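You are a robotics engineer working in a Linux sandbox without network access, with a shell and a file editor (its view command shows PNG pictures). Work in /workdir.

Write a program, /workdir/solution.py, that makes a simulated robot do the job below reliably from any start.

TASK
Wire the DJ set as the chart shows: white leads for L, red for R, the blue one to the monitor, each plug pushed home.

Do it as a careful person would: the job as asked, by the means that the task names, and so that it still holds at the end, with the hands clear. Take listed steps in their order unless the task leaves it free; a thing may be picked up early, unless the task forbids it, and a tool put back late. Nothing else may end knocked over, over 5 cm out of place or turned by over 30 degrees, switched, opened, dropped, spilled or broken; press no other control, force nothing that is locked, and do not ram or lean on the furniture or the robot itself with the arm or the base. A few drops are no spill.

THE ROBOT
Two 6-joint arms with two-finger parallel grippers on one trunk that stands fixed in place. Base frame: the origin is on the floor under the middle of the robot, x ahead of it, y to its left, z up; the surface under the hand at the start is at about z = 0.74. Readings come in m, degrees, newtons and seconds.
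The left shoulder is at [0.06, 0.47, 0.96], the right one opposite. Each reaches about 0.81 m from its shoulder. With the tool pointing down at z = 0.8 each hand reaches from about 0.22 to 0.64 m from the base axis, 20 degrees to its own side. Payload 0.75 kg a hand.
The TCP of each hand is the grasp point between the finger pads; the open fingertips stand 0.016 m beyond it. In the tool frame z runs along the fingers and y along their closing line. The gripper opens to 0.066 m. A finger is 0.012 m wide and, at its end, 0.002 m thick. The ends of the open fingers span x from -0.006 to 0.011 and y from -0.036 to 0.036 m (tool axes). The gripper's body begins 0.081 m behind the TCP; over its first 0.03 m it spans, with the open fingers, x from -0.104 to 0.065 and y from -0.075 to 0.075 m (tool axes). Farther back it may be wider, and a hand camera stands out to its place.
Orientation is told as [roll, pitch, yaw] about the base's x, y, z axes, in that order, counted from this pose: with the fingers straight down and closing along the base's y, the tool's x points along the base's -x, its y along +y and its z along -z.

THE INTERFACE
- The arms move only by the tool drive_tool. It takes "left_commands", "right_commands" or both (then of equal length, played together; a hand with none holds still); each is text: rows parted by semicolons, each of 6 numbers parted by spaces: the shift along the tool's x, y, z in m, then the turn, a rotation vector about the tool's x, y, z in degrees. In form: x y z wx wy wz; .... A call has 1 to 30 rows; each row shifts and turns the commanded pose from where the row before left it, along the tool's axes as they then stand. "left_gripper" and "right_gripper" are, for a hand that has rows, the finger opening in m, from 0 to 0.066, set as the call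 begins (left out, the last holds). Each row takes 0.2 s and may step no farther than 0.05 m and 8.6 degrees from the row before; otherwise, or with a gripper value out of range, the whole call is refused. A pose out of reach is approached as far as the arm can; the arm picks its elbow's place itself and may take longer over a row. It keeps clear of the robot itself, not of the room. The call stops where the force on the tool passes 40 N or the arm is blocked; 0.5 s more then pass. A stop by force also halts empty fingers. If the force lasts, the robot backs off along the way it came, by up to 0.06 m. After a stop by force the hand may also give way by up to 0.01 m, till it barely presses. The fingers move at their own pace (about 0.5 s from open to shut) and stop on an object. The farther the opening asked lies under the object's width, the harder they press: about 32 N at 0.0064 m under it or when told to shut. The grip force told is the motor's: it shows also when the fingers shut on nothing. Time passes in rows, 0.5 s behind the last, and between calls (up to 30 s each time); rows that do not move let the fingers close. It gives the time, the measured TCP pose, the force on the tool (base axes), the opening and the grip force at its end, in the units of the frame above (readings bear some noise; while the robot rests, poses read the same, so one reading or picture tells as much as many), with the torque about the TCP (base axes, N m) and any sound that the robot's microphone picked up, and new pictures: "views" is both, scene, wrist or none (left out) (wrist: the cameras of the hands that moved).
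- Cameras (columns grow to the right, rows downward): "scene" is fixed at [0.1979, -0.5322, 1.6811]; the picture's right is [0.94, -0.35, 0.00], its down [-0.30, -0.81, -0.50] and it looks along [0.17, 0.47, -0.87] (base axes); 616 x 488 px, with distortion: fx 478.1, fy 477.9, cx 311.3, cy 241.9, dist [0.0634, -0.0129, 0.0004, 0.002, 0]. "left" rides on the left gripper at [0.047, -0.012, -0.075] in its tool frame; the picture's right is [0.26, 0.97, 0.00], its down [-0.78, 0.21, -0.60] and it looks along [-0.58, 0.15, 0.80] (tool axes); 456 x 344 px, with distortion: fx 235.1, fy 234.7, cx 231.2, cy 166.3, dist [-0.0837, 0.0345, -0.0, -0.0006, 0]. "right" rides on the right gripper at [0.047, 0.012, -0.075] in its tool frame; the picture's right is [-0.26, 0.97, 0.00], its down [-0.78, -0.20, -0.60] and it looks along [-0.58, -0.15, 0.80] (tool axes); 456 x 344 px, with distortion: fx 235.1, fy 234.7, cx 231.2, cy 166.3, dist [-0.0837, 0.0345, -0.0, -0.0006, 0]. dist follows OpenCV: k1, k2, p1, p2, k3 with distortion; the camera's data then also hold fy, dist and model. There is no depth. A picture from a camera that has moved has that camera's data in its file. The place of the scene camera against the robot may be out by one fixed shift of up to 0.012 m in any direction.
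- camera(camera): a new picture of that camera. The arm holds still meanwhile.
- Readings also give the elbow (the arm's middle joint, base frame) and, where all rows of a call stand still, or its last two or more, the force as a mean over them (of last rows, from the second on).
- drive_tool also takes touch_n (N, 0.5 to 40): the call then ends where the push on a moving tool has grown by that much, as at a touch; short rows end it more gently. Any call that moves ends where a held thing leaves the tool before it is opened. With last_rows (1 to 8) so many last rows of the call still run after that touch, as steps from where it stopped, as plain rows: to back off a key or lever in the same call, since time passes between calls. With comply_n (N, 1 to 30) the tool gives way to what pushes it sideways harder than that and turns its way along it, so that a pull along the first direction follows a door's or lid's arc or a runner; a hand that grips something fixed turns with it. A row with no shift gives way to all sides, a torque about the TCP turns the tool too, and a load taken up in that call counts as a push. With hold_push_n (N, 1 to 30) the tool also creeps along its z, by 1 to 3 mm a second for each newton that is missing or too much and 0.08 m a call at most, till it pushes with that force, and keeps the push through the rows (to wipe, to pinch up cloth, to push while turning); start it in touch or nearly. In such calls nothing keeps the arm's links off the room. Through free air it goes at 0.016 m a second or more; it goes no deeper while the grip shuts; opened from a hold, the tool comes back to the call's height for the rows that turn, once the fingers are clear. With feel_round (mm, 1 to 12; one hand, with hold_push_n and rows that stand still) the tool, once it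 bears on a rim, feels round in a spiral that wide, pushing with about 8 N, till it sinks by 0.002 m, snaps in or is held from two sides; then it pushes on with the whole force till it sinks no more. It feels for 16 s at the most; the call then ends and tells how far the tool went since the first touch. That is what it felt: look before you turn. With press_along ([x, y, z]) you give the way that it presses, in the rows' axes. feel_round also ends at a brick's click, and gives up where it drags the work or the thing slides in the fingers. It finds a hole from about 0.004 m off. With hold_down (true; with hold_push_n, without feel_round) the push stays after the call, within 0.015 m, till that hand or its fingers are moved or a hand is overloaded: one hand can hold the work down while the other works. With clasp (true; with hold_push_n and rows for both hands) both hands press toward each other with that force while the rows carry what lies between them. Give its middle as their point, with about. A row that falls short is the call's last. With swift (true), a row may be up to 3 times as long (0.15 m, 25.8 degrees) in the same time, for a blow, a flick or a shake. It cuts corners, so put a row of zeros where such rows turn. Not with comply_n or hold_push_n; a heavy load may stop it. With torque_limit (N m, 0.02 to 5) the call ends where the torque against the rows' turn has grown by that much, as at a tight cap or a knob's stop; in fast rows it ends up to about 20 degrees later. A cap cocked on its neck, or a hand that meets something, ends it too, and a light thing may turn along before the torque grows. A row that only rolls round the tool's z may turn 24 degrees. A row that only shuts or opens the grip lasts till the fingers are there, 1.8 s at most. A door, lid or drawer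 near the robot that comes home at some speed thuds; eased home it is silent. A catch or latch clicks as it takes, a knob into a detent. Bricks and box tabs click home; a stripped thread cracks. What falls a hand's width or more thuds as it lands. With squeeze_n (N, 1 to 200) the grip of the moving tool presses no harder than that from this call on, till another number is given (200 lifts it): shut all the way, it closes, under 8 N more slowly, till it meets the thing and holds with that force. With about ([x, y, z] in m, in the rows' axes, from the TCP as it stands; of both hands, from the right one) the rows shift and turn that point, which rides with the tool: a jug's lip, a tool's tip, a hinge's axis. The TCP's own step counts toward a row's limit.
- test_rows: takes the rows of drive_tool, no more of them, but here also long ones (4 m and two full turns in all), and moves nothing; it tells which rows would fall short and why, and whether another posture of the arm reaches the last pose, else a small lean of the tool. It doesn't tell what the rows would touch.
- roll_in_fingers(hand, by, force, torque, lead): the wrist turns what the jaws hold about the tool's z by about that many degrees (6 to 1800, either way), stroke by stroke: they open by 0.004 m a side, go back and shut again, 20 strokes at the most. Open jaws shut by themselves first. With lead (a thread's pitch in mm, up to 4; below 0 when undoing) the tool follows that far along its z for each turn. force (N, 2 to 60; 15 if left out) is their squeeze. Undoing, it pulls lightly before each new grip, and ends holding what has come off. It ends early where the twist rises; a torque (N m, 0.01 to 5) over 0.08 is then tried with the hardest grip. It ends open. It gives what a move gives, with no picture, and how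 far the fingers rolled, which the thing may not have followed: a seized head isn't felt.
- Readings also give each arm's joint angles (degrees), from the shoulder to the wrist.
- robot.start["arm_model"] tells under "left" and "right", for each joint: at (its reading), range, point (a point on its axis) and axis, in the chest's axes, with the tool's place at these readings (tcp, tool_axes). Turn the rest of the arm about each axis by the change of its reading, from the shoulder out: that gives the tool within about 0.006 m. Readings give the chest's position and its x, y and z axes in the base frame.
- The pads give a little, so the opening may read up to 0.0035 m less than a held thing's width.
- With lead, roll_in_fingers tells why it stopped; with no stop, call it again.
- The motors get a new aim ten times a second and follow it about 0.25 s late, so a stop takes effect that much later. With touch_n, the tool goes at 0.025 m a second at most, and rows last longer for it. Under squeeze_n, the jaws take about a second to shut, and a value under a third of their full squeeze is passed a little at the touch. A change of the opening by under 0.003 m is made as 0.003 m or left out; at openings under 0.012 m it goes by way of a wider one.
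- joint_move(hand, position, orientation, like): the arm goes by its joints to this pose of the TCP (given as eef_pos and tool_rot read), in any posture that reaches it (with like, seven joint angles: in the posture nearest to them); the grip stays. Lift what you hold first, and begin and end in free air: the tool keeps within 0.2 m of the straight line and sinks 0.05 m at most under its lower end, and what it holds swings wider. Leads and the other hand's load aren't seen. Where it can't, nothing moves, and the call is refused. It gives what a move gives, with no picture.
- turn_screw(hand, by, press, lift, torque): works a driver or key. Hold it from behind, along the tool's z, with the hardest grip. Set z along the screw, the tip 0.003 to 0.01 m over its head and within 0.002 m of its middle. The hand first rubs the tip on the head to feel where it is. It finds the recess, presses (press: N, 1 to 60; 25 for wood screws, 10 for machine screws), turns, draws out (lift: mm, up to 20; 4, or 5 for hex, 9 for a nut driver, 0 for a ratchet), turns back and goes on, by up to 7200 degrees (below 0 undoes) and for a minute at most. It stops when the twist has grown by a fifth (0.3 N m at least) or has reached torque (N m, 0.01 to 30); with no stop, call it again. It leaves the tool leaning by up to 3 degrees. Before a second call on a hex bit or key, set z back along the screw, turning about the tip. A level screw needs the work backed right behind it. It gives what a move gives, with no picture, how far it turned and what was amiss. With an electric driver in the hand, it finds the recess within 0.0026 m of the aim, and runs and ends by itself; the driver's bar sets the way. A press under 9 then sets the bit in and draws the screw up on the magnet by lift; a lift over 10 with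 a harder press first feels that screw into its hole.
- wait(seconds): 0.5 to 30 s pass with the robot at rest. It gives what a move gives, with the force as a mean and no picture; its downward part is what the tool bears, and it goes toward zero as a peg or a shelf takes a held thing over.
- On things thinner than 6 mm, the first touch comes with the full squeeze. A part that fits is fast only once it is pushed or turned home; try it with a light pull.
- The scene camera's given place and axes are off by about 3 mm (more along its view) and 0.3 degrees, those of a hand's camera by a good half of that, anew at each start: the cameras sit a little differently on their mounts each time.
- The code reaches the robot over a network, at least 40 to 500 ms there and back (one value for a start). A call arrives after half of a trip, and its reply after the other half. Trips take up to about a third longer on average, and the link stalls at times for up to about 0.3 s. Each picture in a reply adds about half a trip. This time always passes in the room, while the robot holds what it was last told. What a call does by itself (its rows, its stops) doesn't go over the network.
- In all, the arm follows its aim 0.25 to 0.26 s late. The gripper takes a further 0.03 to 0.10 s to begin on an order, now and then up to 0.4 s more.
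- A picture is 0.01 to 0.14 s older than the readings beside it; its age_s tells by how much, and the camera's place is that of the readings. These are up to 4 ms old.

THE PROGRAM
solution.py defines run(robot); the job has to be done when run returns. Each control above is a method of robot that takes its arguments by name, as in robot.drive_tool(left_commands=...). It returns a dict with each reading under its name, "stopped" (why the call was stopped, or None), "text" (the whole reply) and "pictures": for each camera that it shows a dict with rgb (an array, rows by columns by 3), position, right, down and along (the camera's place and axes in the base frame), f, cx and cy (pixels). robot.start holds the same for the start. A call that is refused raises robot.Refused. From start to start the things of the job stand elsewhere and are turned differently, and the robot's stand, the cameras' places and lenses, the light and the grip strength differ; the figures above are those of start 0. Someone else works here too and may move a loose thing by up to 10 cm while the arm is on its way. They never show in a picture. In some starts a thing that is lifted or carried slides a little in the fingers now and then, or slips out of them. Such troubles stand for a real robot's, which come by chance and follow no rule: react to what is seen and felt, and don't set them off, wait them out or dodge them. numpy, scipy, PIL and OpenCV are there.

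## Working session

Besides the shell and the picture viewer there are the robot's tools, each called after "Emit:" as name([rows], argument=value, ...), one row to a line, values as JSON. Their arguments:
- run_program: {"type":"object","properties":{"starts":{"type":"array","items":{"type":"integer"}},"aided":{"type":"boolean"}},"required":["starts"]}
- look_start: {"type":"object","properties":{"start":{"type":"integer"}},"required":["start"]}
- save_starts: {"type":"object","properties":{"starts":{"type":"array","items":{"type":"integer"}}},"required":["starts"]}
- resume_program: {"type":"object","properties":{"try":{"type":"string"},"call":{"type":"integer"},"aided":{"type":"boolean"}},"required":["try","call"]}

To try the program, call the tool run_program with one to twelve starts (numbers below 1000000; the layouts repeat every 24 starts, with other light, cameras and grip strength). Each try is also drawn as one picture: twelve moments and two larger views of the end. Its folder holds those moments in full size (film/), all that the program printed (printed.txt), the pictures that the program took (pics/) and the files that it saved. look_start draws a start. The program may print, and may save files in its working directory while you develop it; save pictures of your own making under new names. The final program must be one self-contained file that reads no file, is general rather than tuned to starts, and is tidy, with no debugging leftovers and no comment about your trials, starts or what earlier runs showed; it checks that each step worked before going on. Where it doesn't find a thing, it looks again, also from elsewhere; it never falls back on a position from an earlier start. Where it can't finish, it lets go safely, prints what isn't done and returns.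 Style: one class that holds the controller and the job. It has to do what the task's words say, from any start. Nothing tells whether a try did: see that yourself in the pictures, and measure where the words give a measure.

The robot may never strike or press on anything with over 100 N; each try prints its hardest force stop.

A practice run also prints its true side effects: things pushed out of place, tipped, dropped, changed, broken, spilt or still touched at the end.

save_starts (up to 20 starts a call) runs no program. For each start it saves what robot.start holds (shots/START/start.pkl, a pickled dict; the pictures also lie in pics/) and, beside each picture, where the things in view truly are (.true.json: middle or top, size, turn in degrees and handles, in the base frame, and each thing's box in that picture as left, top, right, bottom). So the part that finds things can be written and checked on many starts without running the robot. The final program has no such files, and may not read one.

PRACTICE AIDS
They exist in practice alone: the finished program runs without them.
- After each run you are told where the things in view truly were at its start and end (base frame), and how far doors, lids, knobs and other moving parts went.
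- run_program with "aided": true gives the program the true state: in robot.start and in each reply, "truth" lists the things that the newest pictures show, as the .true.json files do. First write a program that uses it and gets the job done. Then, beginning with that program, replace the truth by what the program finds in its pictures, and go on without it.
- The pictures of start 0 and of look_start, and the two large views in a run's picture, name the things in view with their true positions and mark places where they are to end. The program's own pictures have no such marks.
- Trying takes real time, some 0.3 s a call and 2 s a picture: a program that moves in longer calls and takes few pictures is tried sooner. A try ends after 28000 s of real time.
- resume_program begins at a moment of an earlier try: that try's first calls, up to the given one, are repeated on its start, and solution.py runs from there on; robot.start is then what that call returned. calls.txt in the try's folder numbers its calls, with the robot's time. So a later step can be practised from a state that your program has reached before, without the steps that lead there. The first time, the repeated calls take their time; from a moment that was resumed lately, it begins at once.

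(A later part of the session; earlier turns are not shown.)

```bash
cd /workdir/dev; grep -v "^  NOTE\|^  ring\|tour\|err" ../runs/026_start7/log.txt | cut -c1-120 | tail -32 | paste - - | cut -c1-200;  grep "^#" ../runs/017_start7/log.txt | sed -n '/^#322/,/^#334/p' | cut -c1-100
```

```text
#5 t932.8 check>move l[470.4  73.9 821.9] F[-6  6  2] o23.5   	#6 t934.9 check>feel l[471.9  71.8 796.5] F[ 0 -1  4] o23.5   
#7 t936.4 check>grip l[471.3  72.7 793.6] F[-1 -1  7] o6.7   	#8 t937.8 check>push l[471.6  72.2 793.6] F[-14  11   9] o6.7   
  tip gap -20.2 miss [ 0.   0.2 -0.2] force 0	#9 t939.0 check>push l[472.   71.9 793.6] F[-19  12  11] o6.7   
  tip gap -20.6 miss [ 0.  -0.3 -0.5] force 4	#10 t940.4 check>push l[472.1  71.8 793.6] F[-26  15   7] o6.7   
  tip gap -20.7 miss [ 0.  -0.1 -0.8] force 8	#11 t941.6 check>push l[472.2  71.7 793.5] F[-28  12   8] o6.7   
  tip gap -20.8 miss [ 0.  -0.1 -1.1] force 12	#12 t942.9 check>push l[473.8  72.  792.2] F[-20  -2  12] o6.9   
  tip gap -22.4 miss [ 0.   0.6 -1.9] force 16	#13 t944.2 check>push l[473.8  71.9 792.2] F[-28   6   8] o6.9   
  tip gap -22.5 miss [ 0.   0.2 -1.9] force 16	#14 t945.7 check>push l[473.8  71.9 792.2] F[-30   6   5] o6.9   
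  tip gap -22.4 miss [ 0.   0.2 -2.1] force 20	#15 t947.0 check>push l[473.9  71.8 792.2] F[-33   6   4] o6.9   
  tip gap -22.5 miss [ 0.   0.2 -2.1] force 24	#16 t948.2 check>push l[473.9  71.7 792.2] F[-34   5   4] o6.9   
  tip gap -22.5 miss [ 0.   0.2 -2.1] force 28	#17 t949.5 check>push l[474.   71.6 792.1] F[-38   7   3] o6.9   
  tip gap -22.6 miss [ 0.   0.1 -2.2] force 32	#18 t950.8 check>push l[474.   71.2 792.1] F[-38   6   3] o6.9   
  tip gap -22.6 miss [ 0.  -0.3 -2.2] force 36	#19 t951.9 check>push l[473.7  72.  792.1] F[-4  5  6] o7.1   STOP stopped in row 3 (left hand): the force on the tool p
  tip gap -22.3 miss [ 0.   0.7 -2.2] force 40	#20 t953.0 check>ease_off l[473.5  72.  792.2] F[ 0  0 -4] o7.1   
#21 t954.5 check>release>grip l[474.   71.3 793.6] F[ 1 -2 -2] o25.8   	#22 t957.1 check>release>move l[453.1  67.7 909.1] F[ 1  0 -4] o26.0   
== END {'MONITOR IN': 'empty', 'DECK A OUT L': 'empty', 'DECK A OUT R': 'empty', 'CH 1 L': 'home', 'CH 1 R': 'home', 'BO	#23 t958.1 let_go>anchor l[451.9  68.4 907.4] F[ 4 -6  1] o26.0   
#322 t878.5 line_up>move l[446.4  65.3 789.5] F[-5  6  1] o12.6 PIC  
#323 t880.7 line_up>move l[464.4  72.1 794.2] F[-7  6  2] o12.6 PIC  
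#324 t882.5 enter>move l[469.2  70.3 797.3] F[ 5 -6  0] o12.6   
#325 t884.6 enter>move l[471.3  72.2 795.5] F[-2  1  1] o12.6   
#326 t886.6 enter>move l[470.5  73.  795.4] F[-5  5  2] o12.6   
#327 t888.5 enter>feel l[476.8  72.5 794.9] F[-7  6  0] o12.6   
#328 t889.8 enter>push l[477.7  72.  794.9] F[-10   9   2] o12.6   
#329 t891.1 enter>push l[482.5  72.7 795.7] F[-8  5  0] o12.6   
#330 t892.4 enter>push l[486.4  72.6 795.7] F[-11   6   1] o12.6   
#331 t893.6 enter>push l[487.8  72.  795.6] F[-17  10   3] o12.6   
#332 t894.9 enter>push l[490.9  72.8 795.4] F[-15   5   0] o12.6   
#333 t896.2 push_home>push l[492.1  72.4 795.5] F[-18  10   4] o12.6   
#334 t897.5 push_home>push l[493.2  72.3 795.1] F[-17   4   3] o12.6   
```

```bash
cd /workdir; wc -l src/*.py; cat src/00_head.py src/10_motion.py
```

```text
  165 src/00_head.py
  204 src/10_motion.py
  100 src/15_space.py
  321 src/20_vision.py
  111 src/30_calib.py
  178 src/40_track.py
  211 src/50_pick.py
  222 src/60_insert.py
  194 src/70_job.py
 1706 total
"""Wire a DJ set: seven leads, fourteen plugs, two arms.

The hand cameras find the sockets and the plugs and calibrate the arms on them.  First each lead
is drawn out to the side of its outer device, which shows its other plug and leaves that before
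the mixer.  Then the mixer's plugs go in, and last the outer ones, so that no loop falls on a loose
plug.  Each plug is measured in the fingers, lined up by sight and pushed until it snaps home.
Lengths are in m, forces in N, angles in radians unless a name says degrees.
"""
import itertools
from types import SimpleNamespace as Record

import cv2
import numpy as np
from scipy.linalg import block_diag
from scipy.optimize import linear_sum_assignment
from scipy.spatial import ConvexHull
from scipy.spatial.transform import Rotation

SIDES = ("left", "right")
OUTWARD = {"left": 1, "right": -1}
OTHER = {"left": "right", "right": "left"}
COLOURS = ("white", "red", "blue")
BRIGHT, SEEN = 3, 4  # Picture layers after those of the three colours.
X, Y, Z = np.eye(3)
DEG = np.pi / 180
FINGERS_DOWN = np.diag([-1.0, 1.0, -1.0])

TABLE, TABLE_HALF = 0.74, 0.65
PLATFORM_EDGE, PLATFORM_TOP = 0.185, 0.837  # The plate that carries the arms.
SOCKET_HEIGHT = 0.785
RING_INNER, RING_OUTER = 0.0085, 0.01255
# Places along the row count from the mixer's middle to the left; loose devices may stand askew.
DEVICES = {name: Record(along=along, half=half, top=top, loose=loose) for name, along, half, top, loose in (
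    ("monitor", 0.388, 0.055, 0.915, True),
    ("deck A", 0.245, 0.075, 0.826, False),
    ("mixer", 0.0, 0.16, 0.826, False),
    ("deck B", -0.245, 0.075, 0.826, False),
    ("amp", -0.3955, 0.065, 0.826, True))}
SOCKETS = {name: Record(colour=colour, device=device, along=along) for name, colour, device, along in (
    ("MONITOR IN", "blue", "monitor", 0.388),
    ("DECK A OUT L", "white", "deck A", 0.2675),
    ("DECK A OUT R", "red", "deck A", 0.2225),
    ("CH 1 L", "white", "mixer", 0.135),
    ("CH 1 R", "red", "mixer", 0.09),
    ("BOOTH", "blue", "mixer", 0.045),
    ("MAIN L", "white", "mixer", 0.0),
    ("MAIN R", "red", "mixer", -0.045),
    ("CH 2 L", "white", "mixer", -0.09),
    ("CH 2 R", "red", "mixer", -0.135),
    ("DECK B OUT L", "white", "deck B", -0.2225),
    ("DECK B OUT R", "red", "deck B", -0.2675),
    ("AMP IN L", "white", "amp", -0.373),
    ("AMP IN R", "red", "amp", -0.418))}
# The chart: each lead's outer socket and its socket on the mixer.
CHART = (("DECK A OUT L", "CH 1 L"), ("DECK A OUT R", "CH 1 R"),
         ("DECK B OUT L", "CH 2 L"), ("DECK B OUT R", "CH 2 R"),
         ("AMP IN L", "MAIN L"), ("AMP IN R", "MAIN R"), ("MONITOR IN", "BOOTH"))
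MATE = {**dict(CHART), **{inner: outer for outer, inner in CHART}}
GOES = {name: "left" if SOCKETS[outer].along > 0 else "right" for outer, inner in CHART for name in (outer, inner)}
# Which of the leads of its colour a socket gets, counted from the robot, so that neighbours go opposite ways.
LANE = {"MONITOR IN": 0, "DECK A OUT R": 0, "DECK B OUT R": 1, "AMP IN R": 2,
        "DECK B OUT L": 0, "DECK A OUT L": 1, "AMP IN L": 2}
DRAWN = {"left": 0.575, "right": 0.595}  # How far from the mixer's middle an outer plug may lie.

# A plug along its axis, from the middle of its coloured body toward the tip.
CONE_END, BODY_HALF, PIN_TIP = -0.0285, 0.0178, 0.0473
BODY_RADIUS, PIN_RADIUS, CORD_RADIUS = 0.0067, 0.0031, 0.0025
HOME = BODY_HALF - PIN_TIP  # The gap between tip and face when the plug is home.
LEAD_LENGTH, LEAD_SPAN = 0.565, 0.547  # Between the bodies of a taut lead, and of one lying loose.
HALO = {"white": 0.002, "red": 0.0007, "blue": 0.0004}  # How much nearer than it is a held plug looks.
GRIP_AT, SHOVE_AT = -0.005, -0.029  # Where the pads hold the body, and where they lie behind it.

# Corners of the finger at positive y, from its pad's plane, and the pad's middle, in tool axes.
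FINGER = np.array([[10, 0, 17], [10, 3, 17], [-1, 0, 16], [-1, 3, 16], [21, 7, -36], [20, 23, -34],
                   [27, 12, -55], [27, 24, -55], [-32, 9, -55], [-32, 24, -55],
                   [8, 5, -62], [18, 10, -70], [18, 24, -70], [-36, 10, -78], [-36, 24, -78]]) / 1000
PAD = np.array([0.0045, 0.0, 0.011])
# Corners at positive y of the hand's rail, bracket, camera and wrist, in mm.
HAND_PARTS = (
    [(x, y, z) for x, y in ((-24, 76), (24, 76), (-38, 40), (34, 40)) for z in (-81, -112)],
    [(-104, 24, -95), (-62, 24, -112), (-72, 24, -140), (-114, 24, -123)],
    [(x, 25, z) for x in (36, 65) for z in (-66, -97)],
    [(x, 35, z) for x in (-35, 35) for z in (-112, -230)])

# Joints from the shoulder out: stiffness (N m / rad), play from friction, sag, limits.
STIFFNESS = np.array([2.1, 4.5, 5.7, 2.0, 3.4, 2.0]) / DEG
PLAY = np.array([0.17, 0.95, 0.5, 0.25, 0.25, 0.22]) * DEG
SAG = np.array([0.0, -0.8, -0.2, 0.0, 0.0, 0.0]) * DEG
LOWEST = np.array([-110, -90, 34, -130, 10, -172]) * DEG
HIGHEST = np.array([110, 69, 170, 130, 125, 172]) * DEG

# Poses of the left hand for looking (x, y, z, heading and tilt in degrees); the right one mirrors them.
CALIBRATION_TOUR = ((0.33, 0.12, 0.92, 0, 20), (0.36, 0.17, 0.9, 40, 20), (0.35, 0.25, 0.92, -70, 15),
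                    (0.33, 0.28, 0.92, 0, 15), (0.33, 0.44, 0.95, 0, 5), (0.33, 0.33, 0.92, 80, 15))
SURVEYS = (((0.23, 0.46, 1.0, 0, -18), (0.23, 0.28, 1.0, 0, -18), (0.23, 0.1, 1.0, 0, -18)),
           ((0.33, 0.5, 0.98, 0, -22), (0.33, 0.34, 0.98, 0, -22), (0.33, 0.18, 0.98, 0, -22),
            (0.3, 0.04, 0.98, -20, -15)),
           ((0.33, 0.45, 0.96, -80, -10), (0.35, 0.3, 0.94, -80, -5), (0.33, 0.15, 0.94, -80, 0),
            (0.3, 0.12, 0.94, 70, -5)))


def unit(v):
    return v / np.linalg.norm(v, axis=-1, keepdims=True)


def norm(v):
    return np.linalg.norm(v, axis=-1)


def turn(vector):
    """The rotation matrix of a rotation vector."""
    return cv2.Rodrigues(np.asarray(vector, float))[0]


def turn_of(matrix):
    """The rotation vector of a rotation matrix."""
    return Rotation.from_matrix(matrix).as_rotvec()


def level(heading):
    """The level unit vector with this heading."""
    return np.array([np.cos(heading), np.sin(heading), 0.0])


def heading_of(v):
    return np.arctan2(v[1], v[0])


def attitude(heading, tilt, roll=0.0):
    """Tool axes over a level plug: fingers tilted toward its tip, then rolled round it."""
    return turn(Z * heading) @ turn(X * roll) @ turn(-Y * tilt) @ FINGERS_DOWN


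def lattice(xs, ys, zs):
    return np.stack(np.meshgrid(xs, ys, zs, indexing="ij"), -1)


def wireframe(corners):
    """Points along the edges of the convex hull of these corners."""
    edges = {pair for face in ConvexHull(corners).simplices for pair in itertools.combinations(sorted(face), 2)}
    return np.vstack([np.linspace(corners[a], corners[b], int(norm(corners[a] - corners[b]) / 0.008) + 2)
                      for a, b in sorted(edges)])


class Wiring:
    """The controller of both arms and the job."""

    def __init__(self, robot):
        self.robot = robot
        self.reply = robot.start
        self.arms = {side: self.build_arm(side) for side in SIDES}
        for side in SIDES:
            self.arms[side].command = self.joints(side)
        self.finger_shape = wireframe(FINGER)
        self.hand_shape = np.vstack([wireframe(np.vstack([part, np.multiply(part, [1, -1, 1])]) / 1000)
                                     for part in HAND_PARTS])
        self.devices = {}
        self.state = dict.fromkeys(SOCKETS, "empty")  # Then "in", "home" and at last "checked".
        self.checks = dict.fromkeys(SOCKETS, 0)
        self.plugs = {name: Record(socket=name, colour=socket.colour, centre=None, axis=None, seen=False, sought=False,
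                                   laid=False, caught=None, tries=0, draws=0, balks=0, misgrips=0, tugs=0, shifts=0)
                      for name, socket in SOCKETS.items()}
        self.overview, self.surveyed = [], False
        self.snapped = False

    # ---- Kinematics ----

    def build_arm(self, side):
        model = self.robot.start["arm_model"][side]
        used = [0, 1, 3, 4, 5, 6]
        chest = np.array(self.robot.start["chest position"])
        q = np.radians(model["at"])[used]
        points, axes = np.array(model["point"])[used] + chest, np.array(model["axis"])[used]
        shoulder, elbow, wrist = points[1], points[2], points[4]
        tool = Rotation.from_matrix(np.array(model["tool_axes"]).T).as_matrix()
        signs = np.sign([axes[0, 2], 1, 1, axes[3] @ (wrist - elbow), 1, axes[5] @ tool[:, 2]])
        frames = self.frames(q * signs)
        picture = self.robot.start["pictures"][side]
        place, rotation = self.read_pose(side)
        camera = rotation.T @ np.column_stack([picture[k] for k in ("right", "down", "along")])
        return Record(
            signs=signs, stops=np.radians(np.add(model["range"], [0.3, -0.3]))[used].T,
            shoulder=shoulder, upper=frames[1].T @ (elbow - shoulder),
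            fore=norm(wrist - elbow), hand=tool.T @ (model["tcp"] + chest - wrist),
            flange=frames[5].T @ tool,
            mount=(rotation.T @ (picture["position"] - place), Rotation.from_matrix(camera).as_matrix()),
            offset=np.zeros(6), mount_shift=np.zeros(3), mount_turn=np.zeros(3),
            sag=SAG.copy(), play=PLAY.copy(), command=None, adrift=True, opening=0.066, held=None)

    @staticmethod
    def frames(a):
        """The axes of the links for the signed joint angles a."""
        steps = (Z * a[0], Y * a[1], Y * (a[2] - np.pi / 2), X * a[3], Y * a[4], X * a[5])
        return list(itertools.accumulate(map(turn, steps), np.matmul))

    def forward(self, side, q, jacobian=False):
        arm = self.arms[side]
        f = self.frames(q * arm.signs)
        elbow = arm.shoulder + f[1] @ arm.upper
        wrist = elbow + f[2][:, 0] * arm.fore
        rotation = f[5] @ arm.flange
        place = wrist + rotation @ arm.hand
        if not jacobian:
            return place, rotation
        axes = np.array([m[:, k] for m, k in zip(f, (2, 1, 1, 0, 1, 0))]) * arm.signs[:, None]
        pivots = np.array([arm.shoulder, arm.shoulder, elbow, wrist, wrist, wrist])
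        return np.vstack([np.cross(axes, place - pivots).T, axes.T])

    def inverse(self, side, place, rotation, near=None):
        """Joint angles for a pose, in the posture nearest to near; short of it if out of reach."""
        arm = self.arms[side]
        reach = place - rotation @ arm.hand - arm.shoulder
        upper, span = norm(arm.upper), norm(reach)
        bend = np.arccos(np.clip((span**2 - upper**2 - arm.fore**2) / (2 * upper * arm.fore), -1, 1))
        lean = (np.arctan2(norm(reach[:2]), reach[2])
                - np.arctan2(arm.fore * np.sin(bend), upper + arm.fore * np.cos(bend)))
        kink = np.arctan2(arm.upper[0], arm.upper[2])
        base = [heading_of(reach), lean - kink, bend + kink]
        m = self.frames(base + [0, 0, 0])[2].T @ rotation @ arm.flange.T
        wrist = np.array([np.arctan2(m[1, 0], -m[2, 0]), np.arccos(np.clip(m[0, 0], -1, 1)),
                          np.arctan2(m[0, 1], m[0, 2])])
        q = np.r_[base, wrist] * arm.signs
        if near is None:
            return q
        flipped = q * [1, 1, 1, 1, -1, 1] + [0, 0, 0, np.pi, 0, np.pi]
        options = [near + (o - near + np.pi) % (2 * np.pi) - np.pi for o in (q, flipped)]
        return min(options, key=lambda o: norm(o - near))

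    def read_pose(self, side):
        rotation = Rotation.from_euler("xyz", self.reply[side + "_tool_rot"], degrees=True).as_matrix()
        return np.array(self.reply[side + "_eef_pos"]), rotation @ FINGERS_DOWN

    def joints(self, side):
        near = np.radians(self.reply[side + "_joint angles"])[[0, 1, 3, 4, 5, 6]]
        return self.inverse(side, *self.read_pose(side), near)

    def pose(self, side):
        """The calibrated pose of the tool."""
        return self.forward(side, self.joints(side) + self.arms[side].offset)

    def solve(self, side, place, rotation):
        """The joint readings at which the tool truly has this pose."""
        return self.inverse(side, np.asarray(place, float), rotation) - self.arms[side].offset

    def margin(self, side, place, rotation):
        """How far the joints stay from their limits and singular postures, in degrees."""
        q = self.solve(side, place, rotation)
        return np.minimum(q - LOWEST, HIGHEST - q).min() / DEG

    # ---- Motion ----

    def route(self, side, goals, step):
        """Joint readings along straight lines of the tool through the goal poses."""
        offset = self.arms[side].offset
        q, path = self.joints(side), []
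        for place, rotation in goals:
            goal, begin = self.solve(side, place, rotation), q
            start, end = self.forward(side, begin + offset)[0], self.forward(side, goal + offset)[0]
            count = int(max(norm(end - start) / step, np.abs(goal - begin).max() / (7 * DEG))) + 1
            for share in np.arange(1, count + 1) / count:
                q = begin + (goal - begin) * share
                for _ in range(3):
                    miss = start + (end - start) * share - self.forward(side, q + offset)[0]
                    lever = self.forward(side, q + offset, True)[:3, :3]
                    q = q + np.r_[np.linalg.solve(lever.T @ lever + 1e-4 * np.eye(3), lever.T @ miss), 0, 0, 0]
                path.append(q)
        return path

    def slack(self, side, q):
        """The joints' sag and play in a posture; those of the shoulder grow with the reach."""
        arm, (place, rotation) = self.arms[side], self.forward(side, q)
        load = np.eye(6)[1] * (norm((place - rotation @ arm.hand - arm.shoulder)[:2]) - 0.35)
        return arm.sag - 4.4 * DEG * load, arm.play + 1.85 * DEG * load

    def lead_ahead(self, side, path):
        """Commands that make the soft joints follow a path, and each joint's last direction."""
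        before = self.joints(side)
        sag, play = self.slack(side, before)
        lead = np.clip((self.arms[side].command - before - sag) / play, -1, 1)
        commands, run = [], np.zeros(6)
        for q in path:
            change = q - before
            run = np.where(run * change > 0, run + change, change)
            lead = np.clip(lead + change / (0.03 * DEG), -1, 1)
            sag, play = self.slack(side, q)
            commands.append(q + sag + play * lead)
            before = q
        return commands, run

    def rows(self, side, commands):
        """The commands as (row text, command) pairs, each within the limits of a row."""
        rows, last = [], self.arms[side].command
        place, rotation = self.forward(side, last)
        waiting = list(np.clip(commands, *self.arms[side].stops))
        while waiting:
            new_place, new_rotation = self.forward(side, waiting[0])
            shift, twist = rotation.T @ (new_place - place), turn_of(rotation.T @ new_rotation) / DEG
            if norm(shift) > 0.049 or norm(twist) > 8.4:
                waiting.insert(0, (last + waiting[0]) / 2)
                continue
            last, place, rotation = waiting.pop(0), new_place, new_rotation
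            rows.append((" ".join(f"{v:.6f}" for v in (*shift, *twist)), last))
        return rows

    def send(self, commands, opening=None, look=False, **options):
        """Play joint commands on one or both arms; True if nothing stopped them."""
        rows = {side: self.rows(side, c) for side, c in commands.items()}
        count = max(map(len, rows.values()))
        for side, own in rows.items():
            own += [("0 0 0 0 0 0", own[-1][1])] * (count - len(own))
            if opening is not None:
                self.arms[side].opening = options[side + "_gripper"] = opening
        for first in range(0, count, 30):
            parts = {side: own[first:first + 30] for side, own in rows.items()}
            texts = {side + "_commands": ";".join(text for text, _ in part) for side, part in parts.items()}
            if look and first + 30 >= count:
                options["views"] = "wrist"
            self.reply = self.robot.drive_tool(**texts, **options)
            self.snapped |= "snap" in str(self.reply.get("heard"))
            for side, part in parts.items():
                rebased = any(words in self.reply["text"] for words in ("measured one", side + " hand out of reach"))
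                self.arms[side].command = self.joints(side) if rebased else part[-1][1]
                self.arms[side].adrift |= rebased or bool(self.reply["stopped"])
            if self.reply["stopped"]:
                return False
        return True

    def move(self, goals, step=0.04, **options):
        """Move one or both tools through poses in free air, learning the joints' sag and play."""
        plans = {side: self.lead_ahead(side, self.route(side, poses, step)) for side, poses in goals.items()}
        arrived = self.send({side: plan[0] + plan[0][-1:] for side, plan in plans.items()}, **options)
        for side, (_, run) in plans.items():
            self.check_grip(side)
            if not arrived:
                raise RuntimeError(self.reply["stopped"])
            arm, q = self.arms[side], self.joints(side)
            (sag, play), sense = self.slack(side, q), np.sign(run) * (np.abs(run) > 0.25 * DEG)
            surprise = arm.command - q - sag - play * sense
            if np.abs(surprise).max() > 5 * DEG:
                arm.command, arm.adrift = q, True
            surprise = np.clip(surprise, -0.6 * DEG, 0.6 * DEG) * np.abs(sense) * (not arm.adrift)
            arm.sag += 0.35 * surprise
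            arm.play = np.clip(arm.play + 0.2 * surprise * sense, 0.4 * PLAY, 2.5 * PLAY)

    def feel(self, side, poses, step, **options):
        """Move a tool through poses where it may touch something."""
        commands, _ = self.lead_ahead(side, self.route(side, poses, step))
        if not self.send({side: commands + commands[-1:]}, **options):
            raise RuntimeError(self.reply["stopped"])
        self.check_grip(side)

    def grip(self, side, opening, **options):
        self.send({side: [self.arms[side].command] * 3}, opening, **options)

    def check_grip(self, side):
        if self.arms[side].held and self.reply[side + "_opening"] < 0.004:
            raise RuntimeError("a plug slipped out of the %s hand" % side)

    def anchor(self, side):
        """Command the present pose outright, since rows only add to what was commanded before."""
        arm = self.arms[side]
        place, rotation = self.forward(side, arm.command)
        angles = Rotation.from_matrix(rotation @ FINGERS_DOWN).as_euler("xyz", degrees=True)
        self.reply = self.robot.joint_move(hand=side, position=place.tolist(), orientation=angles.tolist(),
                                           like=self.reply[side + "_joint angles"])
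        arm.adrift = "measured one" in self.reply["text"]
        if arm.adrift:
            arm.command = self.joints(side)
```

```bash
cd /workdir; cat src/60_insert.py src/70_job.py
```

```text
    # ---- Plugging in ----

    def at_socket(self, held, name, gap, roll):
        """The tool's pose that holds a plug on a socket's axis, with this gap between tip and face."""
        mouth, inward = self.socket(name)
        return self.holding(held, mouth - inward * (gap + PIN_TIP), heading_of(inward), roll)

    def plan_push(self, side, held, name):
        """The easiest roll for pushing a held plug home."""
        options = [Record(roll=roll * DEG, cost=abs(roll) / 160,
                          poses=[self.at_socket(held, name, gap, roll * DEG) for gap in (HOME, 0.025)])
                   for roll in range(-35, 36, 7)]
        state, self.state[name] = self.state[name], "empty"
        best = self.easiest(side, options, 0.02)
        self.state[name] = state
        return best

    @staticmethod
    def usual_hold(tilt, along=GRIP_AT, deeper=0.0):
        """How a plug lies in fingers that have this tilt to it and reach this much farther round it."""
        axis = np.array([-np.cos(tilt), 0.0, np.sin(tilt)])
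        return Record(centre=PAD - Z * deeper - axis * along, axis=axis, doubt=0.001)

    def tip_offset(self, side, name):
        """The gap between the held plug's tip and a socket's face, and the tip's miss of its axis."""
        (centre, axis), (mouth, inward) = self.in_hand(side), self.socket(name)
        offset = centre + axis * PIN_TIP - mouth
        return -offset @ inward, offset - inward * (offset @ inward)

    def line_up(self, side, name):
        """Bring the held plug's tip before a socket, by sight; the roll that was chosen.

        The first looks are from a little aside, so that the ring shows between the fingers.
        """
        held, device = self.arms[side].held, self.devices[SOCKETS[name].device]
        place, rotation = self.at_socket(held, name, 0.07, self.plan_push(side, held, name).roll)
        self.travel(side, place + rotation @ Y * -0.011 * OUTWARD[side], rotation, look=True)
        views = [self.view(side)]
        self.measure_held(views[0])
        if not (self.search(name, views, 0.016, [device.heading]) and self.refine(name, views)):
            device.lost = True
            raise RuntimeError("the socket %s is not seen" % name)
        plan = self.plan_push(side, held, name)
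        if plan.ease < -1.85:
            raise RuntimeError("this grip does not reach %s" % name)
        for gap, aside in ((0.03, 0.007), (0.012, 0.0)):
            place, rotation = self.at_socket(held, name, gap, plan.roll)
            place = place + rotation @ (np.cross(Y, held.axis) * 0.7 - Y * OUTWARD[side]) * aside
            self.move({side: [(place - level(device.heading) * 0.008, rotation), (place, rotation)]}, 0.008, look=True)
            views.append(self.view(side))
            self.measure_held(views[-1])
            if not self.refine(name, views):
                raise RuntimeError("the socket %s was lost from sight" % name)
        return plan.roll

    def push(self, side, name, roll, force, ahead):
        """Push along a socket's axis, from this far ahead: each joint is bent by just the share that it bears."""
        arm, inward = self.arms[side], self.socket(name)[1]
        place, rotation = self.at_socket(arm.held, name, self.tip_offset(side, name)[0] - ahead, roll)
        q, load = self.solve(side, place, rotation), force * inward
        jacobian = self.forward(side, q + arm.offset, True)
        bend = jacobian.T @ np.r_[load, np.cross(rotation @ arm.held.centre, load)] / STIFFNESS
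        sliding = np.clip(np.linalg.solve(jacobian, np.r_[inward, 0, 0, 0]) / 0.5, -1, 1)
        sag, play = self.slack(side, q)
        command = q + sag + play * sliding + bend
        self.send({side: [(arm.command + command) / 2, command, command]})

    def press(self, side, name, roll, goal, force, most):
        """Push on, harder when the plug sticks; the force that got its gap under goal, or None.

        Aiming ahead of a plug that sticks would press it sideways, since the arm is not equally stiff all round.
        """
        gap, sticks = self.tip_offset(side, name)[0], False
        while gap > goal:
            if force > most or self.snapped or self.reply["stopped"] or self.reply[side + "_opening"] < 0.002:
                return None
            self.push(side, name, roll, force, 0.0 if sticks and force >= 16 else 0.004 if force < 16 else 0.002)
            before, gap = gap, self.tip_offset(side, name)[0]
            sticks = before - gap < (0.001 if force >= 16 else 0.0015)
            force += 4 * sticks
        return force

    def ease_off(self, side, **options):
        q = self.joints(side)
        self.send({side: list(np.linspace(self.arms[side].command, q + self.slack(side, q)[0], 3)[1:])}, **options)

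    def enter(self, side, name, roll):
        """Put the pin into the hole before it; False if it only meets the face.

        Pictures tell directions better than distances, so a touch corrects the socket's distance.
        """
        arm, device = self.arms[side], self.devices[SOCKETS[name].device]
        held, inward, nearer = arm.held, level(device.heading), HALO[SOCKETS[name].colour]
        self.snapped = False
        for aside, up in ((0, 0.5), (0, 0.5), (0, 2.5), (0, -1.5), (2, 0.5), (-2, 0.5)):
            (place, rotation), aim = self.pose(side), (np.cross(Z, inward) * aside + Z * up) / 1000
            sight = self.socket(name)[0] - place - rotation @ arm.mount[0]
            device.centre += aim - sight * nearer / (sight @ inward)
            for gaps in ([0.005], [0.012, 0.005], [0.012, 0.005]):
                self.move({side: [self.at_socket(held, name, gap, roll) for gap in gaps]}, 0.003)
                if norm(self.tip_offset(side, name)[1]) < 0.001:
                    break
            self.feel(side, [self.at_socket(held, name, -0.003, roll)], 0.002)
            self.press(side, name, roll, -0.009, 0, 4)
            stall = self.tip_offset(side, name)[0]
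            if stall < -0.003 and self.press(side, name, roll, max(stall - 0.004, -0.014), 4,
                                             16 if stall < -0.007 else 12):
                return True
            place, rotation = self.pose(side)
            device.centre -= aim
            self.move({side: [self.at_socket(held, name, max(stall, 0) + 0.012, roll)]}, 0.005, look=True)
            view = self.view(side)
            self.measure_held(view)
            self.refine(name, [view])
            tip = place + rotation @ (held.centre + held.axis * PIN_TIP)
            nearer = np.clip((self.socket(name)[0] - tip) @ inward + 0.001, -0.003, 0.005)
        return False

    def push_home(self, side, name, roll):
        """Push the held plug until it snaps or slides in the fingers, and follow a device that gives way."""
        held, device = self.arms[side].held, self.devices[SOCKETS[name].device]
        stood, lay, force = device.centre.copy(), held.centre, 4
        for _ in range(8):
            force = self.press(side, name, roll, HOME - 0.004, force, 36)
            self.ease_off(side, look=True)
            if not self.measure_held(self.view(side)):
                break
            beyond = HOME - self.tip_offset(side, name)[0]
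            if beyond > 0.003:
                device.centre += level(device.heading) * (beyond + 0.004 * (not self.snapped))
            if self.snapped or force is None or norm(held.centre - lay) > 0.008 or norm(device.centre - stood) > 0.05:
                break
        device.lost |= norm(device.centre - stood) > 0.005

    def plug_in(self, side, name):
        """Plug the held plug into a socket and let go of it."""
        for _ in range(2):
            roll = self.line_up(side, name)
            if self.enter(side, name, roll):
                self.push_home(side, name, roll)
                if self.snapped or self.tip_offset(side, name)[0] < -0.015 or self.reply[side + "_opening"] < 0.01:
                    self.state[name] = "home" if self.snapped else "in"
                    return self.release(side)
                self.move({side: [self.at_socket(self.arms[side].held, name, 0.03, roll)]}, 0.005)
                break
        self.devices[SOCKETS[name].device].lost = True
        raise RuntimeError("the pin did not go into %s" % name)

    # ---- Checking ----

    def inspect(self, name, view):
        """The gap of the plug that a view shows in a socket, or None; notes where its device has got to."""
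        (mouth, inward), colour, plug = self.socket(name), SOCKETS[name].colour, None
        for aside, out in itertools.product((0, -0.007, 0.007, -0.014, 0.014), np.arange(-2, 5) * 0.005):
            if not plug or plug.share < 0.85:
                fit = self.fit_plug(view, colour, mouth + np.cross(Z, inward) * aside - inward * (BODY_HALF + out),
                                    inward, Z, (0.005, 0.003, 0.0007, 8 * DEG, 2 * DEG), bare=False, shaded=True)
                plug = fit if not plug or fit.share > plug.share + 0.03 else plug
        if plug.share < 0.6:
            return None
        self.hide_plug(view, plug.centre, plug.axis, False)
        ring = max((self.fit_ring([view], colour, plug.centre + plug.axis * (BODY_HALF + out), heading_of(plug.axis),
                                  (0.01, 0.01, 0.001, 0.001)) for out in np.arange(5) * 0.005), key=lambda r: r.share)
        if ring.share < 0.5:
            return None
        device = self.devices[SOCKETS[name].device]
        if abs(ring.heading - device.heading) > 5 * DEG and SOCKETS[name].device != "mixer":
            device.heading = ring.heading
        device.centre += ring.centre - self.socket(name)[0]
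        lines = np.column_stack([plug.axis, unit(view.place - ring.centre)])
        return np.linalg.lstsq(lines, ring.centre - plug.centre, rcond=None)[0][0] - PIN_TIP

    def pull_out(self, side, name, roll):
        """Draw the gripped plug out of its socket and lay it down, or let go of it if it stays in."""
        poses = [self.at_socket(self.arms[side].held, name, 0.015, roll)]
        commands, _ = self.lead_ahead(side, self.route(side, poses, 0.004))
        self.send({side: commands + commands[-1:]}, look=True)
        view = self.view(side)
        if self.measure_held(view) and self.tip_offset(side, name)[0] > 0.005 and self.refine(name, [view]):
            self.state[name] = "empty"
            self.lay_down(side)
        else:
            self.release(side)

    def check(self, name):
        """Look how a plug sits in its socket.

        Unless it is home, push it from behind or, after two such pushes, pull it out for a new try.
        """
        self.checks[name] += 1
        plug, stuck = self.plugs[name], self.state[name] == "in" and self.checks[name] % 3 == 0
        holds = [self.usual_hold(degrees * DEG, GRIP_AT if stuck else SHOVE_AT, 0.005) for degrees in (20, 28, 36)]
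        plan, held = max(((self.plan_push(side, held, name), held) for held in holds for side in SIDES),
                         key=lambda pair: pair[0].ease)
        side, inward, gap, views = plan.side, self.socket(name)[1], None, []
        for back, aside, up in ((0.015, 0.0, 0.04), (0.0, 0.012, 0.07), (0.04, -0.012, 0.04)):
            place, rotation = self.at_socket(held, name, HOME + back, plan.roll)
            self.travel(side, place + np.cross(Z, inward) * aside + Z * up, rotation, opening=0.05, look=True)
            views.append(self.view(side))
            gap = self.inspect(name, self.view(side))
            if gap is not None:
                break
        if gap is None and len(self.search(name, views, 0.02, [heading_of(inward)])) > 1:
            self.state[name], plug.seen = "empty", False
            plug.centre, plug.axis = np.r_[(self.socket(name)[0] - inward * 0.05)[:2], TABLE + BODY_RADIUS], inward
            raise RuntimeError("the plug has come out of %s" % name)
        if (not stuck if gap is None else gap < HOME + 0.003) and (stuck or self.state[name] == "home"):
            self.state[name] = "checked"
            return
        gap = HOME + 0.012 if gap is None else gap
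        place, rotation = self.at_socket(held, name, gap, plan.roll)
        self.move({side: [(place + Z * 0.03, rotation)]}, 0.015, opening=0.024)
        self.feel(side, [(place + Z * 0.01, rotation), (place, rotation)], 0.005)
        self.grip(side, 0.0)
        self.arms[side].held, held.plug, self.snapped = held, plug, False
        if stuck:
            return self.pull_out(side, name, plan.roll)
        self.press(side, name, plan.roll, HOME - 0.016, 0, 40)
        self.ease_off(side)
        self.state[name] = "home" if self.snapped or gap < HOME + 0.002 else "in"
        self.release(side)

    # ---- The job ----

    def prepare(self):
        """Calibrate the arms, find the devices and the plugs and choose a socket for each plug."""
        views = self.tour(CALIBRATION_TOUR)
        for stations in SURVEYS:
            self.overview = self.tour(stations)
            views += self.overview
            if self.calibrate(views):
                self.note(views)
                self.find_devices(views)
                if not all(plug.seen for plug in self.loose()):
                    self.survey(True)
                for colour in COLOURS:
                    self.pair_up(colour)
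                self.surveyed = True
                return True
        raise RuntimeError("the row of devices was not found")

    def plan(self, plug, name):
        """The arm and tilt with which a plug is most easily both taken and pushed home."""
        plans = []
        for side, degrees in itertools.product(SIDES, (12, 18, 24, 30, 36)):
            grasp = self.plan_grasp(side, plug, [degrees * DEG], 20)
            if grasp.ease > 0:
                grasp.ease = min(grasp.ease, self.plan_push(side, self.usual_hold(grasp.tilt), name).ease)
                grasp.ease *= 1 - abs(degrees - 22) / 80 if grasp.ease > 0 else 1
            plans.append(grasp)
        return max(plans, key=lambda plan: plan.ease)

    def outward(self, plug):
        """How far a plug lies from the mixer's middle toward the side that its lead goes to."""
        return (plug.centre[1] - self.devices["mixer"].centre[1]) * OUTWARD[GOES[plug.socket]]

    def to_draw(self, plug):
        """Whether this is the outer plug of a loose lead whose other plug is not yet clear of the middle."""
        mate = self.plugs[MATE[plug.socket]]
        if plug.socket not in LANE or self.state[mate.socket] != "empty" or plug.draws > 7 or mate.laid and mate.seen:
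            return False
        end = self.outward(mate) + LEAD_SPAN if mate.seen else self.outward(plug)
        return end < DRAWN[GOES[plug.socket]] - 0.04

    def blocking(self, plug):
        """The loose plug that would lie worst under or beyond this one's cord once that is in.

        Gives it with the harm, from 0 to 1, and the place where it would be out of the way.
        """
        socket, mouth = SOCKETS[plug.socket], self.socket(plug.socket)[0]
        worst = Record(plug=None, harm=0.0)
        for other in self.loose():
            if other is not plug and other.centre is not None:
                sense, (out, aside, _) = np.sign(SOCKETS[other.socket].along - socket.along), mouth - other.centre
                shortfall = (0.07 if out < 0.08 else 0.045) + aside * sense
                harm = np.clip(shortfall / 0.045, 0, 1)
                harm *= np.clip((0.2 - out) / 0.04, 0, 1) if socket.device == "mixer" else 1
                if harm > worst.harm:
                    worst = Record(plug=other, harm=harm, place=other.centre + Y * sense * (shortfall + 0.04))
        return worst

    def urgency(self, plug):
        """Leads are drawn out from the nearest on; then the mixer is wired from the farthest on, and the rest."""
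        if self.to_draw(plug):
            rank = 8 - plug.centre[0] - (not plug.seen)
        else:
            rank = (SOCKETS[plug.socket].device == "mixer") * (3 + plug.centre[0]) - self.blocking(plug).harm
        return rank - 2 * (plug.tries // 6)

    def any_grasp(self, plug, liked=None):
        """The easiest grasp of a plug that is only to be moved, by the liked arm if that can."""
        grasps = [self.plan_grasp(side, plug, np.array([30, 20, 40, 10, 0]) * DEG, 35) for side in SIDES]
        return max(grasps, key=lambda grasp: grasp.ease + (grasp.side == liked))

    def take(self, plug, liked=None):
        """Pick up a plug that is only to be moved; the arm's side."""
        grasp = self.any_grasp(plug, liked)
        if grasp.ease < -1.9:
            plug.balks = 2
            raise RuntimeError("a %s plug is out of reach" % plug.colour)
        self.pick(grasp.side, plug, grasp.tilt, 35)
        return grasp.side

    def draw_out(self, plug):
        """Draw a lead a stretch toward its side and note which lead of the other side it catches and drags along.

        The other hand holds back a lead that it has caught before.
        """
        side, mate, caught = GOES[plug.socket], self.plugs[MATE[plug.socket]], self.plugs.get(plug.caught)
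        before = {other.socket: self.outward(other) for other in self.loose()
                  if other.seen and GOES[other.socket] != side}
        plug.draws += 1
        if plug.caught in before and caught.balks == 0 and self.outward(plug) + self.outward(caught) > 0.4 and all(
                self.any_grasp(own, GOES[own.socket]).side == GOES[own.socket] for own in (plug, caught)):
            self.take(caught, OTHER[side])
        rest = DRAWN[side] - self.outward(plug)
        aim = plug.centre + Y * OUTWARD[side] * (rest if rest < 0.25 else rest / 2)
        aim[0] += (mate.centre[0] - aim[0]) / 2 if mate.seen else 0
        self.lay_down(self.take(plug, side), (aim, Y * OUTWARD[side]))
        self.let_go()
        self.survey(False)
        drag, name = max(((place - self.outward(self.plugs[name]), name) for name, place in before.items()),
                         default=(0, None))
        if drag > 0.05:
            plug.caught = name if name in LANE else MATE[name]
            self.plugs[plug.caught].caught = plug.socket

    def connect(self, plug):
        """Take a plug to its socket or, if that is awkward from where it lies, to a better place."""
        blocked = self.blocking(plug)
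        if blocked.harm > 0.6 and blocked.plug.seen and blocked.plug.shifts < 1:
            blocked.plug.shifts += 1
            return self.lay_down(self.take(blocked.plug), (blocked.place, blocked.plug.axis))
        if DEVICES[SOCKETS[plug.socket].device].loose:
            self.find_devices([self.look_at(self.socket(plug.socket)[0], 0.22)])
        plan = self.plan(plug, plug.socket)
        if plan.ease < (0 if plug.laid else 0.4):
            return self.lay_down(self.take(plug))
        self.pick(plan.side, plug, plan.tilt, 20)
        held = self.arms[plan.side].held
        if held.axis @ self.usual_hold(plan.tilt).axis < np.cos(14 * DEG) or (
                self.plan_push(plan.side, held, plug.socket).ease < -1.8):
            return self.lay_down(plan.side)
        self.plug_in(plan.side, plug.socket)

    def next_plug(self, loose):
        """Look round and return the most urgent of these plugs; if that isn't seen, look again thoroughly."""
        for thorough in (False, True):
            if thorough or not self.surveyed:
                self.survey(thorough)
            plug = max((plug for plug in loose if plug.centre is not None), key=self.urgency, default=None)
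            if plug and (plug.seen or thorough):
                return plug
        for plug in loose:
            plug.tries += 5
        raise RuntimeError("no plug is found to go on with")

    def step(self):
        """Do the next piece of the job; False if none is left."""
        unsure = [name for name, state in self.state.items() if state in ("in", "home") and self.checks[name] < 8]
        urgent = [name for name in unsure if self.state[name] == "in"]
        loose = [plug for plug in self.loose() if plug.tries < 15]
        if urgent or unsure and not loose:
            self.check((urgent or unsure)[0])
        elif loose:
            plug = self.next_plug(loose)
            hard = plug.balks > 1 or not plug.seen
            action = self.tug if hard else self.draw_out if self.to_draw(plug) else self.connect
            plug.tries += action != self.draw_out
            self.surveyed = False
            action(plug)
        return bool(unsure or loose)

    def let_go(self):
        """Lay down whatever is held, or note where it fell, and steady an arm that was stopped."""
        for side, arm in self.arms.items():
            if arm.held and self.reply[side + "_opening"] < 0.004:
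                centre, axis = self.in_hand(side)
                plug, arm.held = arm.held.plug, None
                plug.centre, plug.axis, plug.seen = np.r_[centre[:2], TABLE + BODY_RADIUS], axis, False
            if arm.adrift:
                place, rotation = self.pose(side)
                if place[2] < 0.86:
                    self.move({side: [(place + Z * 0.04 - X * 0.02, rotation)]}, 0.012)
                self.anchor(side)
            if arm.held:
                self.lay_down(side)

    def withdraw(self):
        self.tour(SURVEYS[0][:1])
        return True

    def attempt(self, action):
        """The result of an action begun with free hands, or None after a setback."""
        try:
            self.let_go()
            return action()
        except (RuntimeError, self.robot.Refused) as setback:
            print("Setback:", setback)
            return None

    def wire(self):
        """Do the job, take the hands away and print what isn't done."""
        if self.attempt(self.prepare) or self.attempt(self.prepare):
            for _ in range(120):
                if self.attempt(self.step) is False:
                    break
        if not any(self.attempt(self.withdraw) for _ in range(3)):
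            for side in SIDES:
                self.grip(side, 0.03)
        undone = [name for name, state in self.state.items() if state not in ("home", "checked")]
        print("Not done: " + ", ".join(undone) if undone else "All plugs are home.")


def run(robot):
    Wiring(robot).wire()
```

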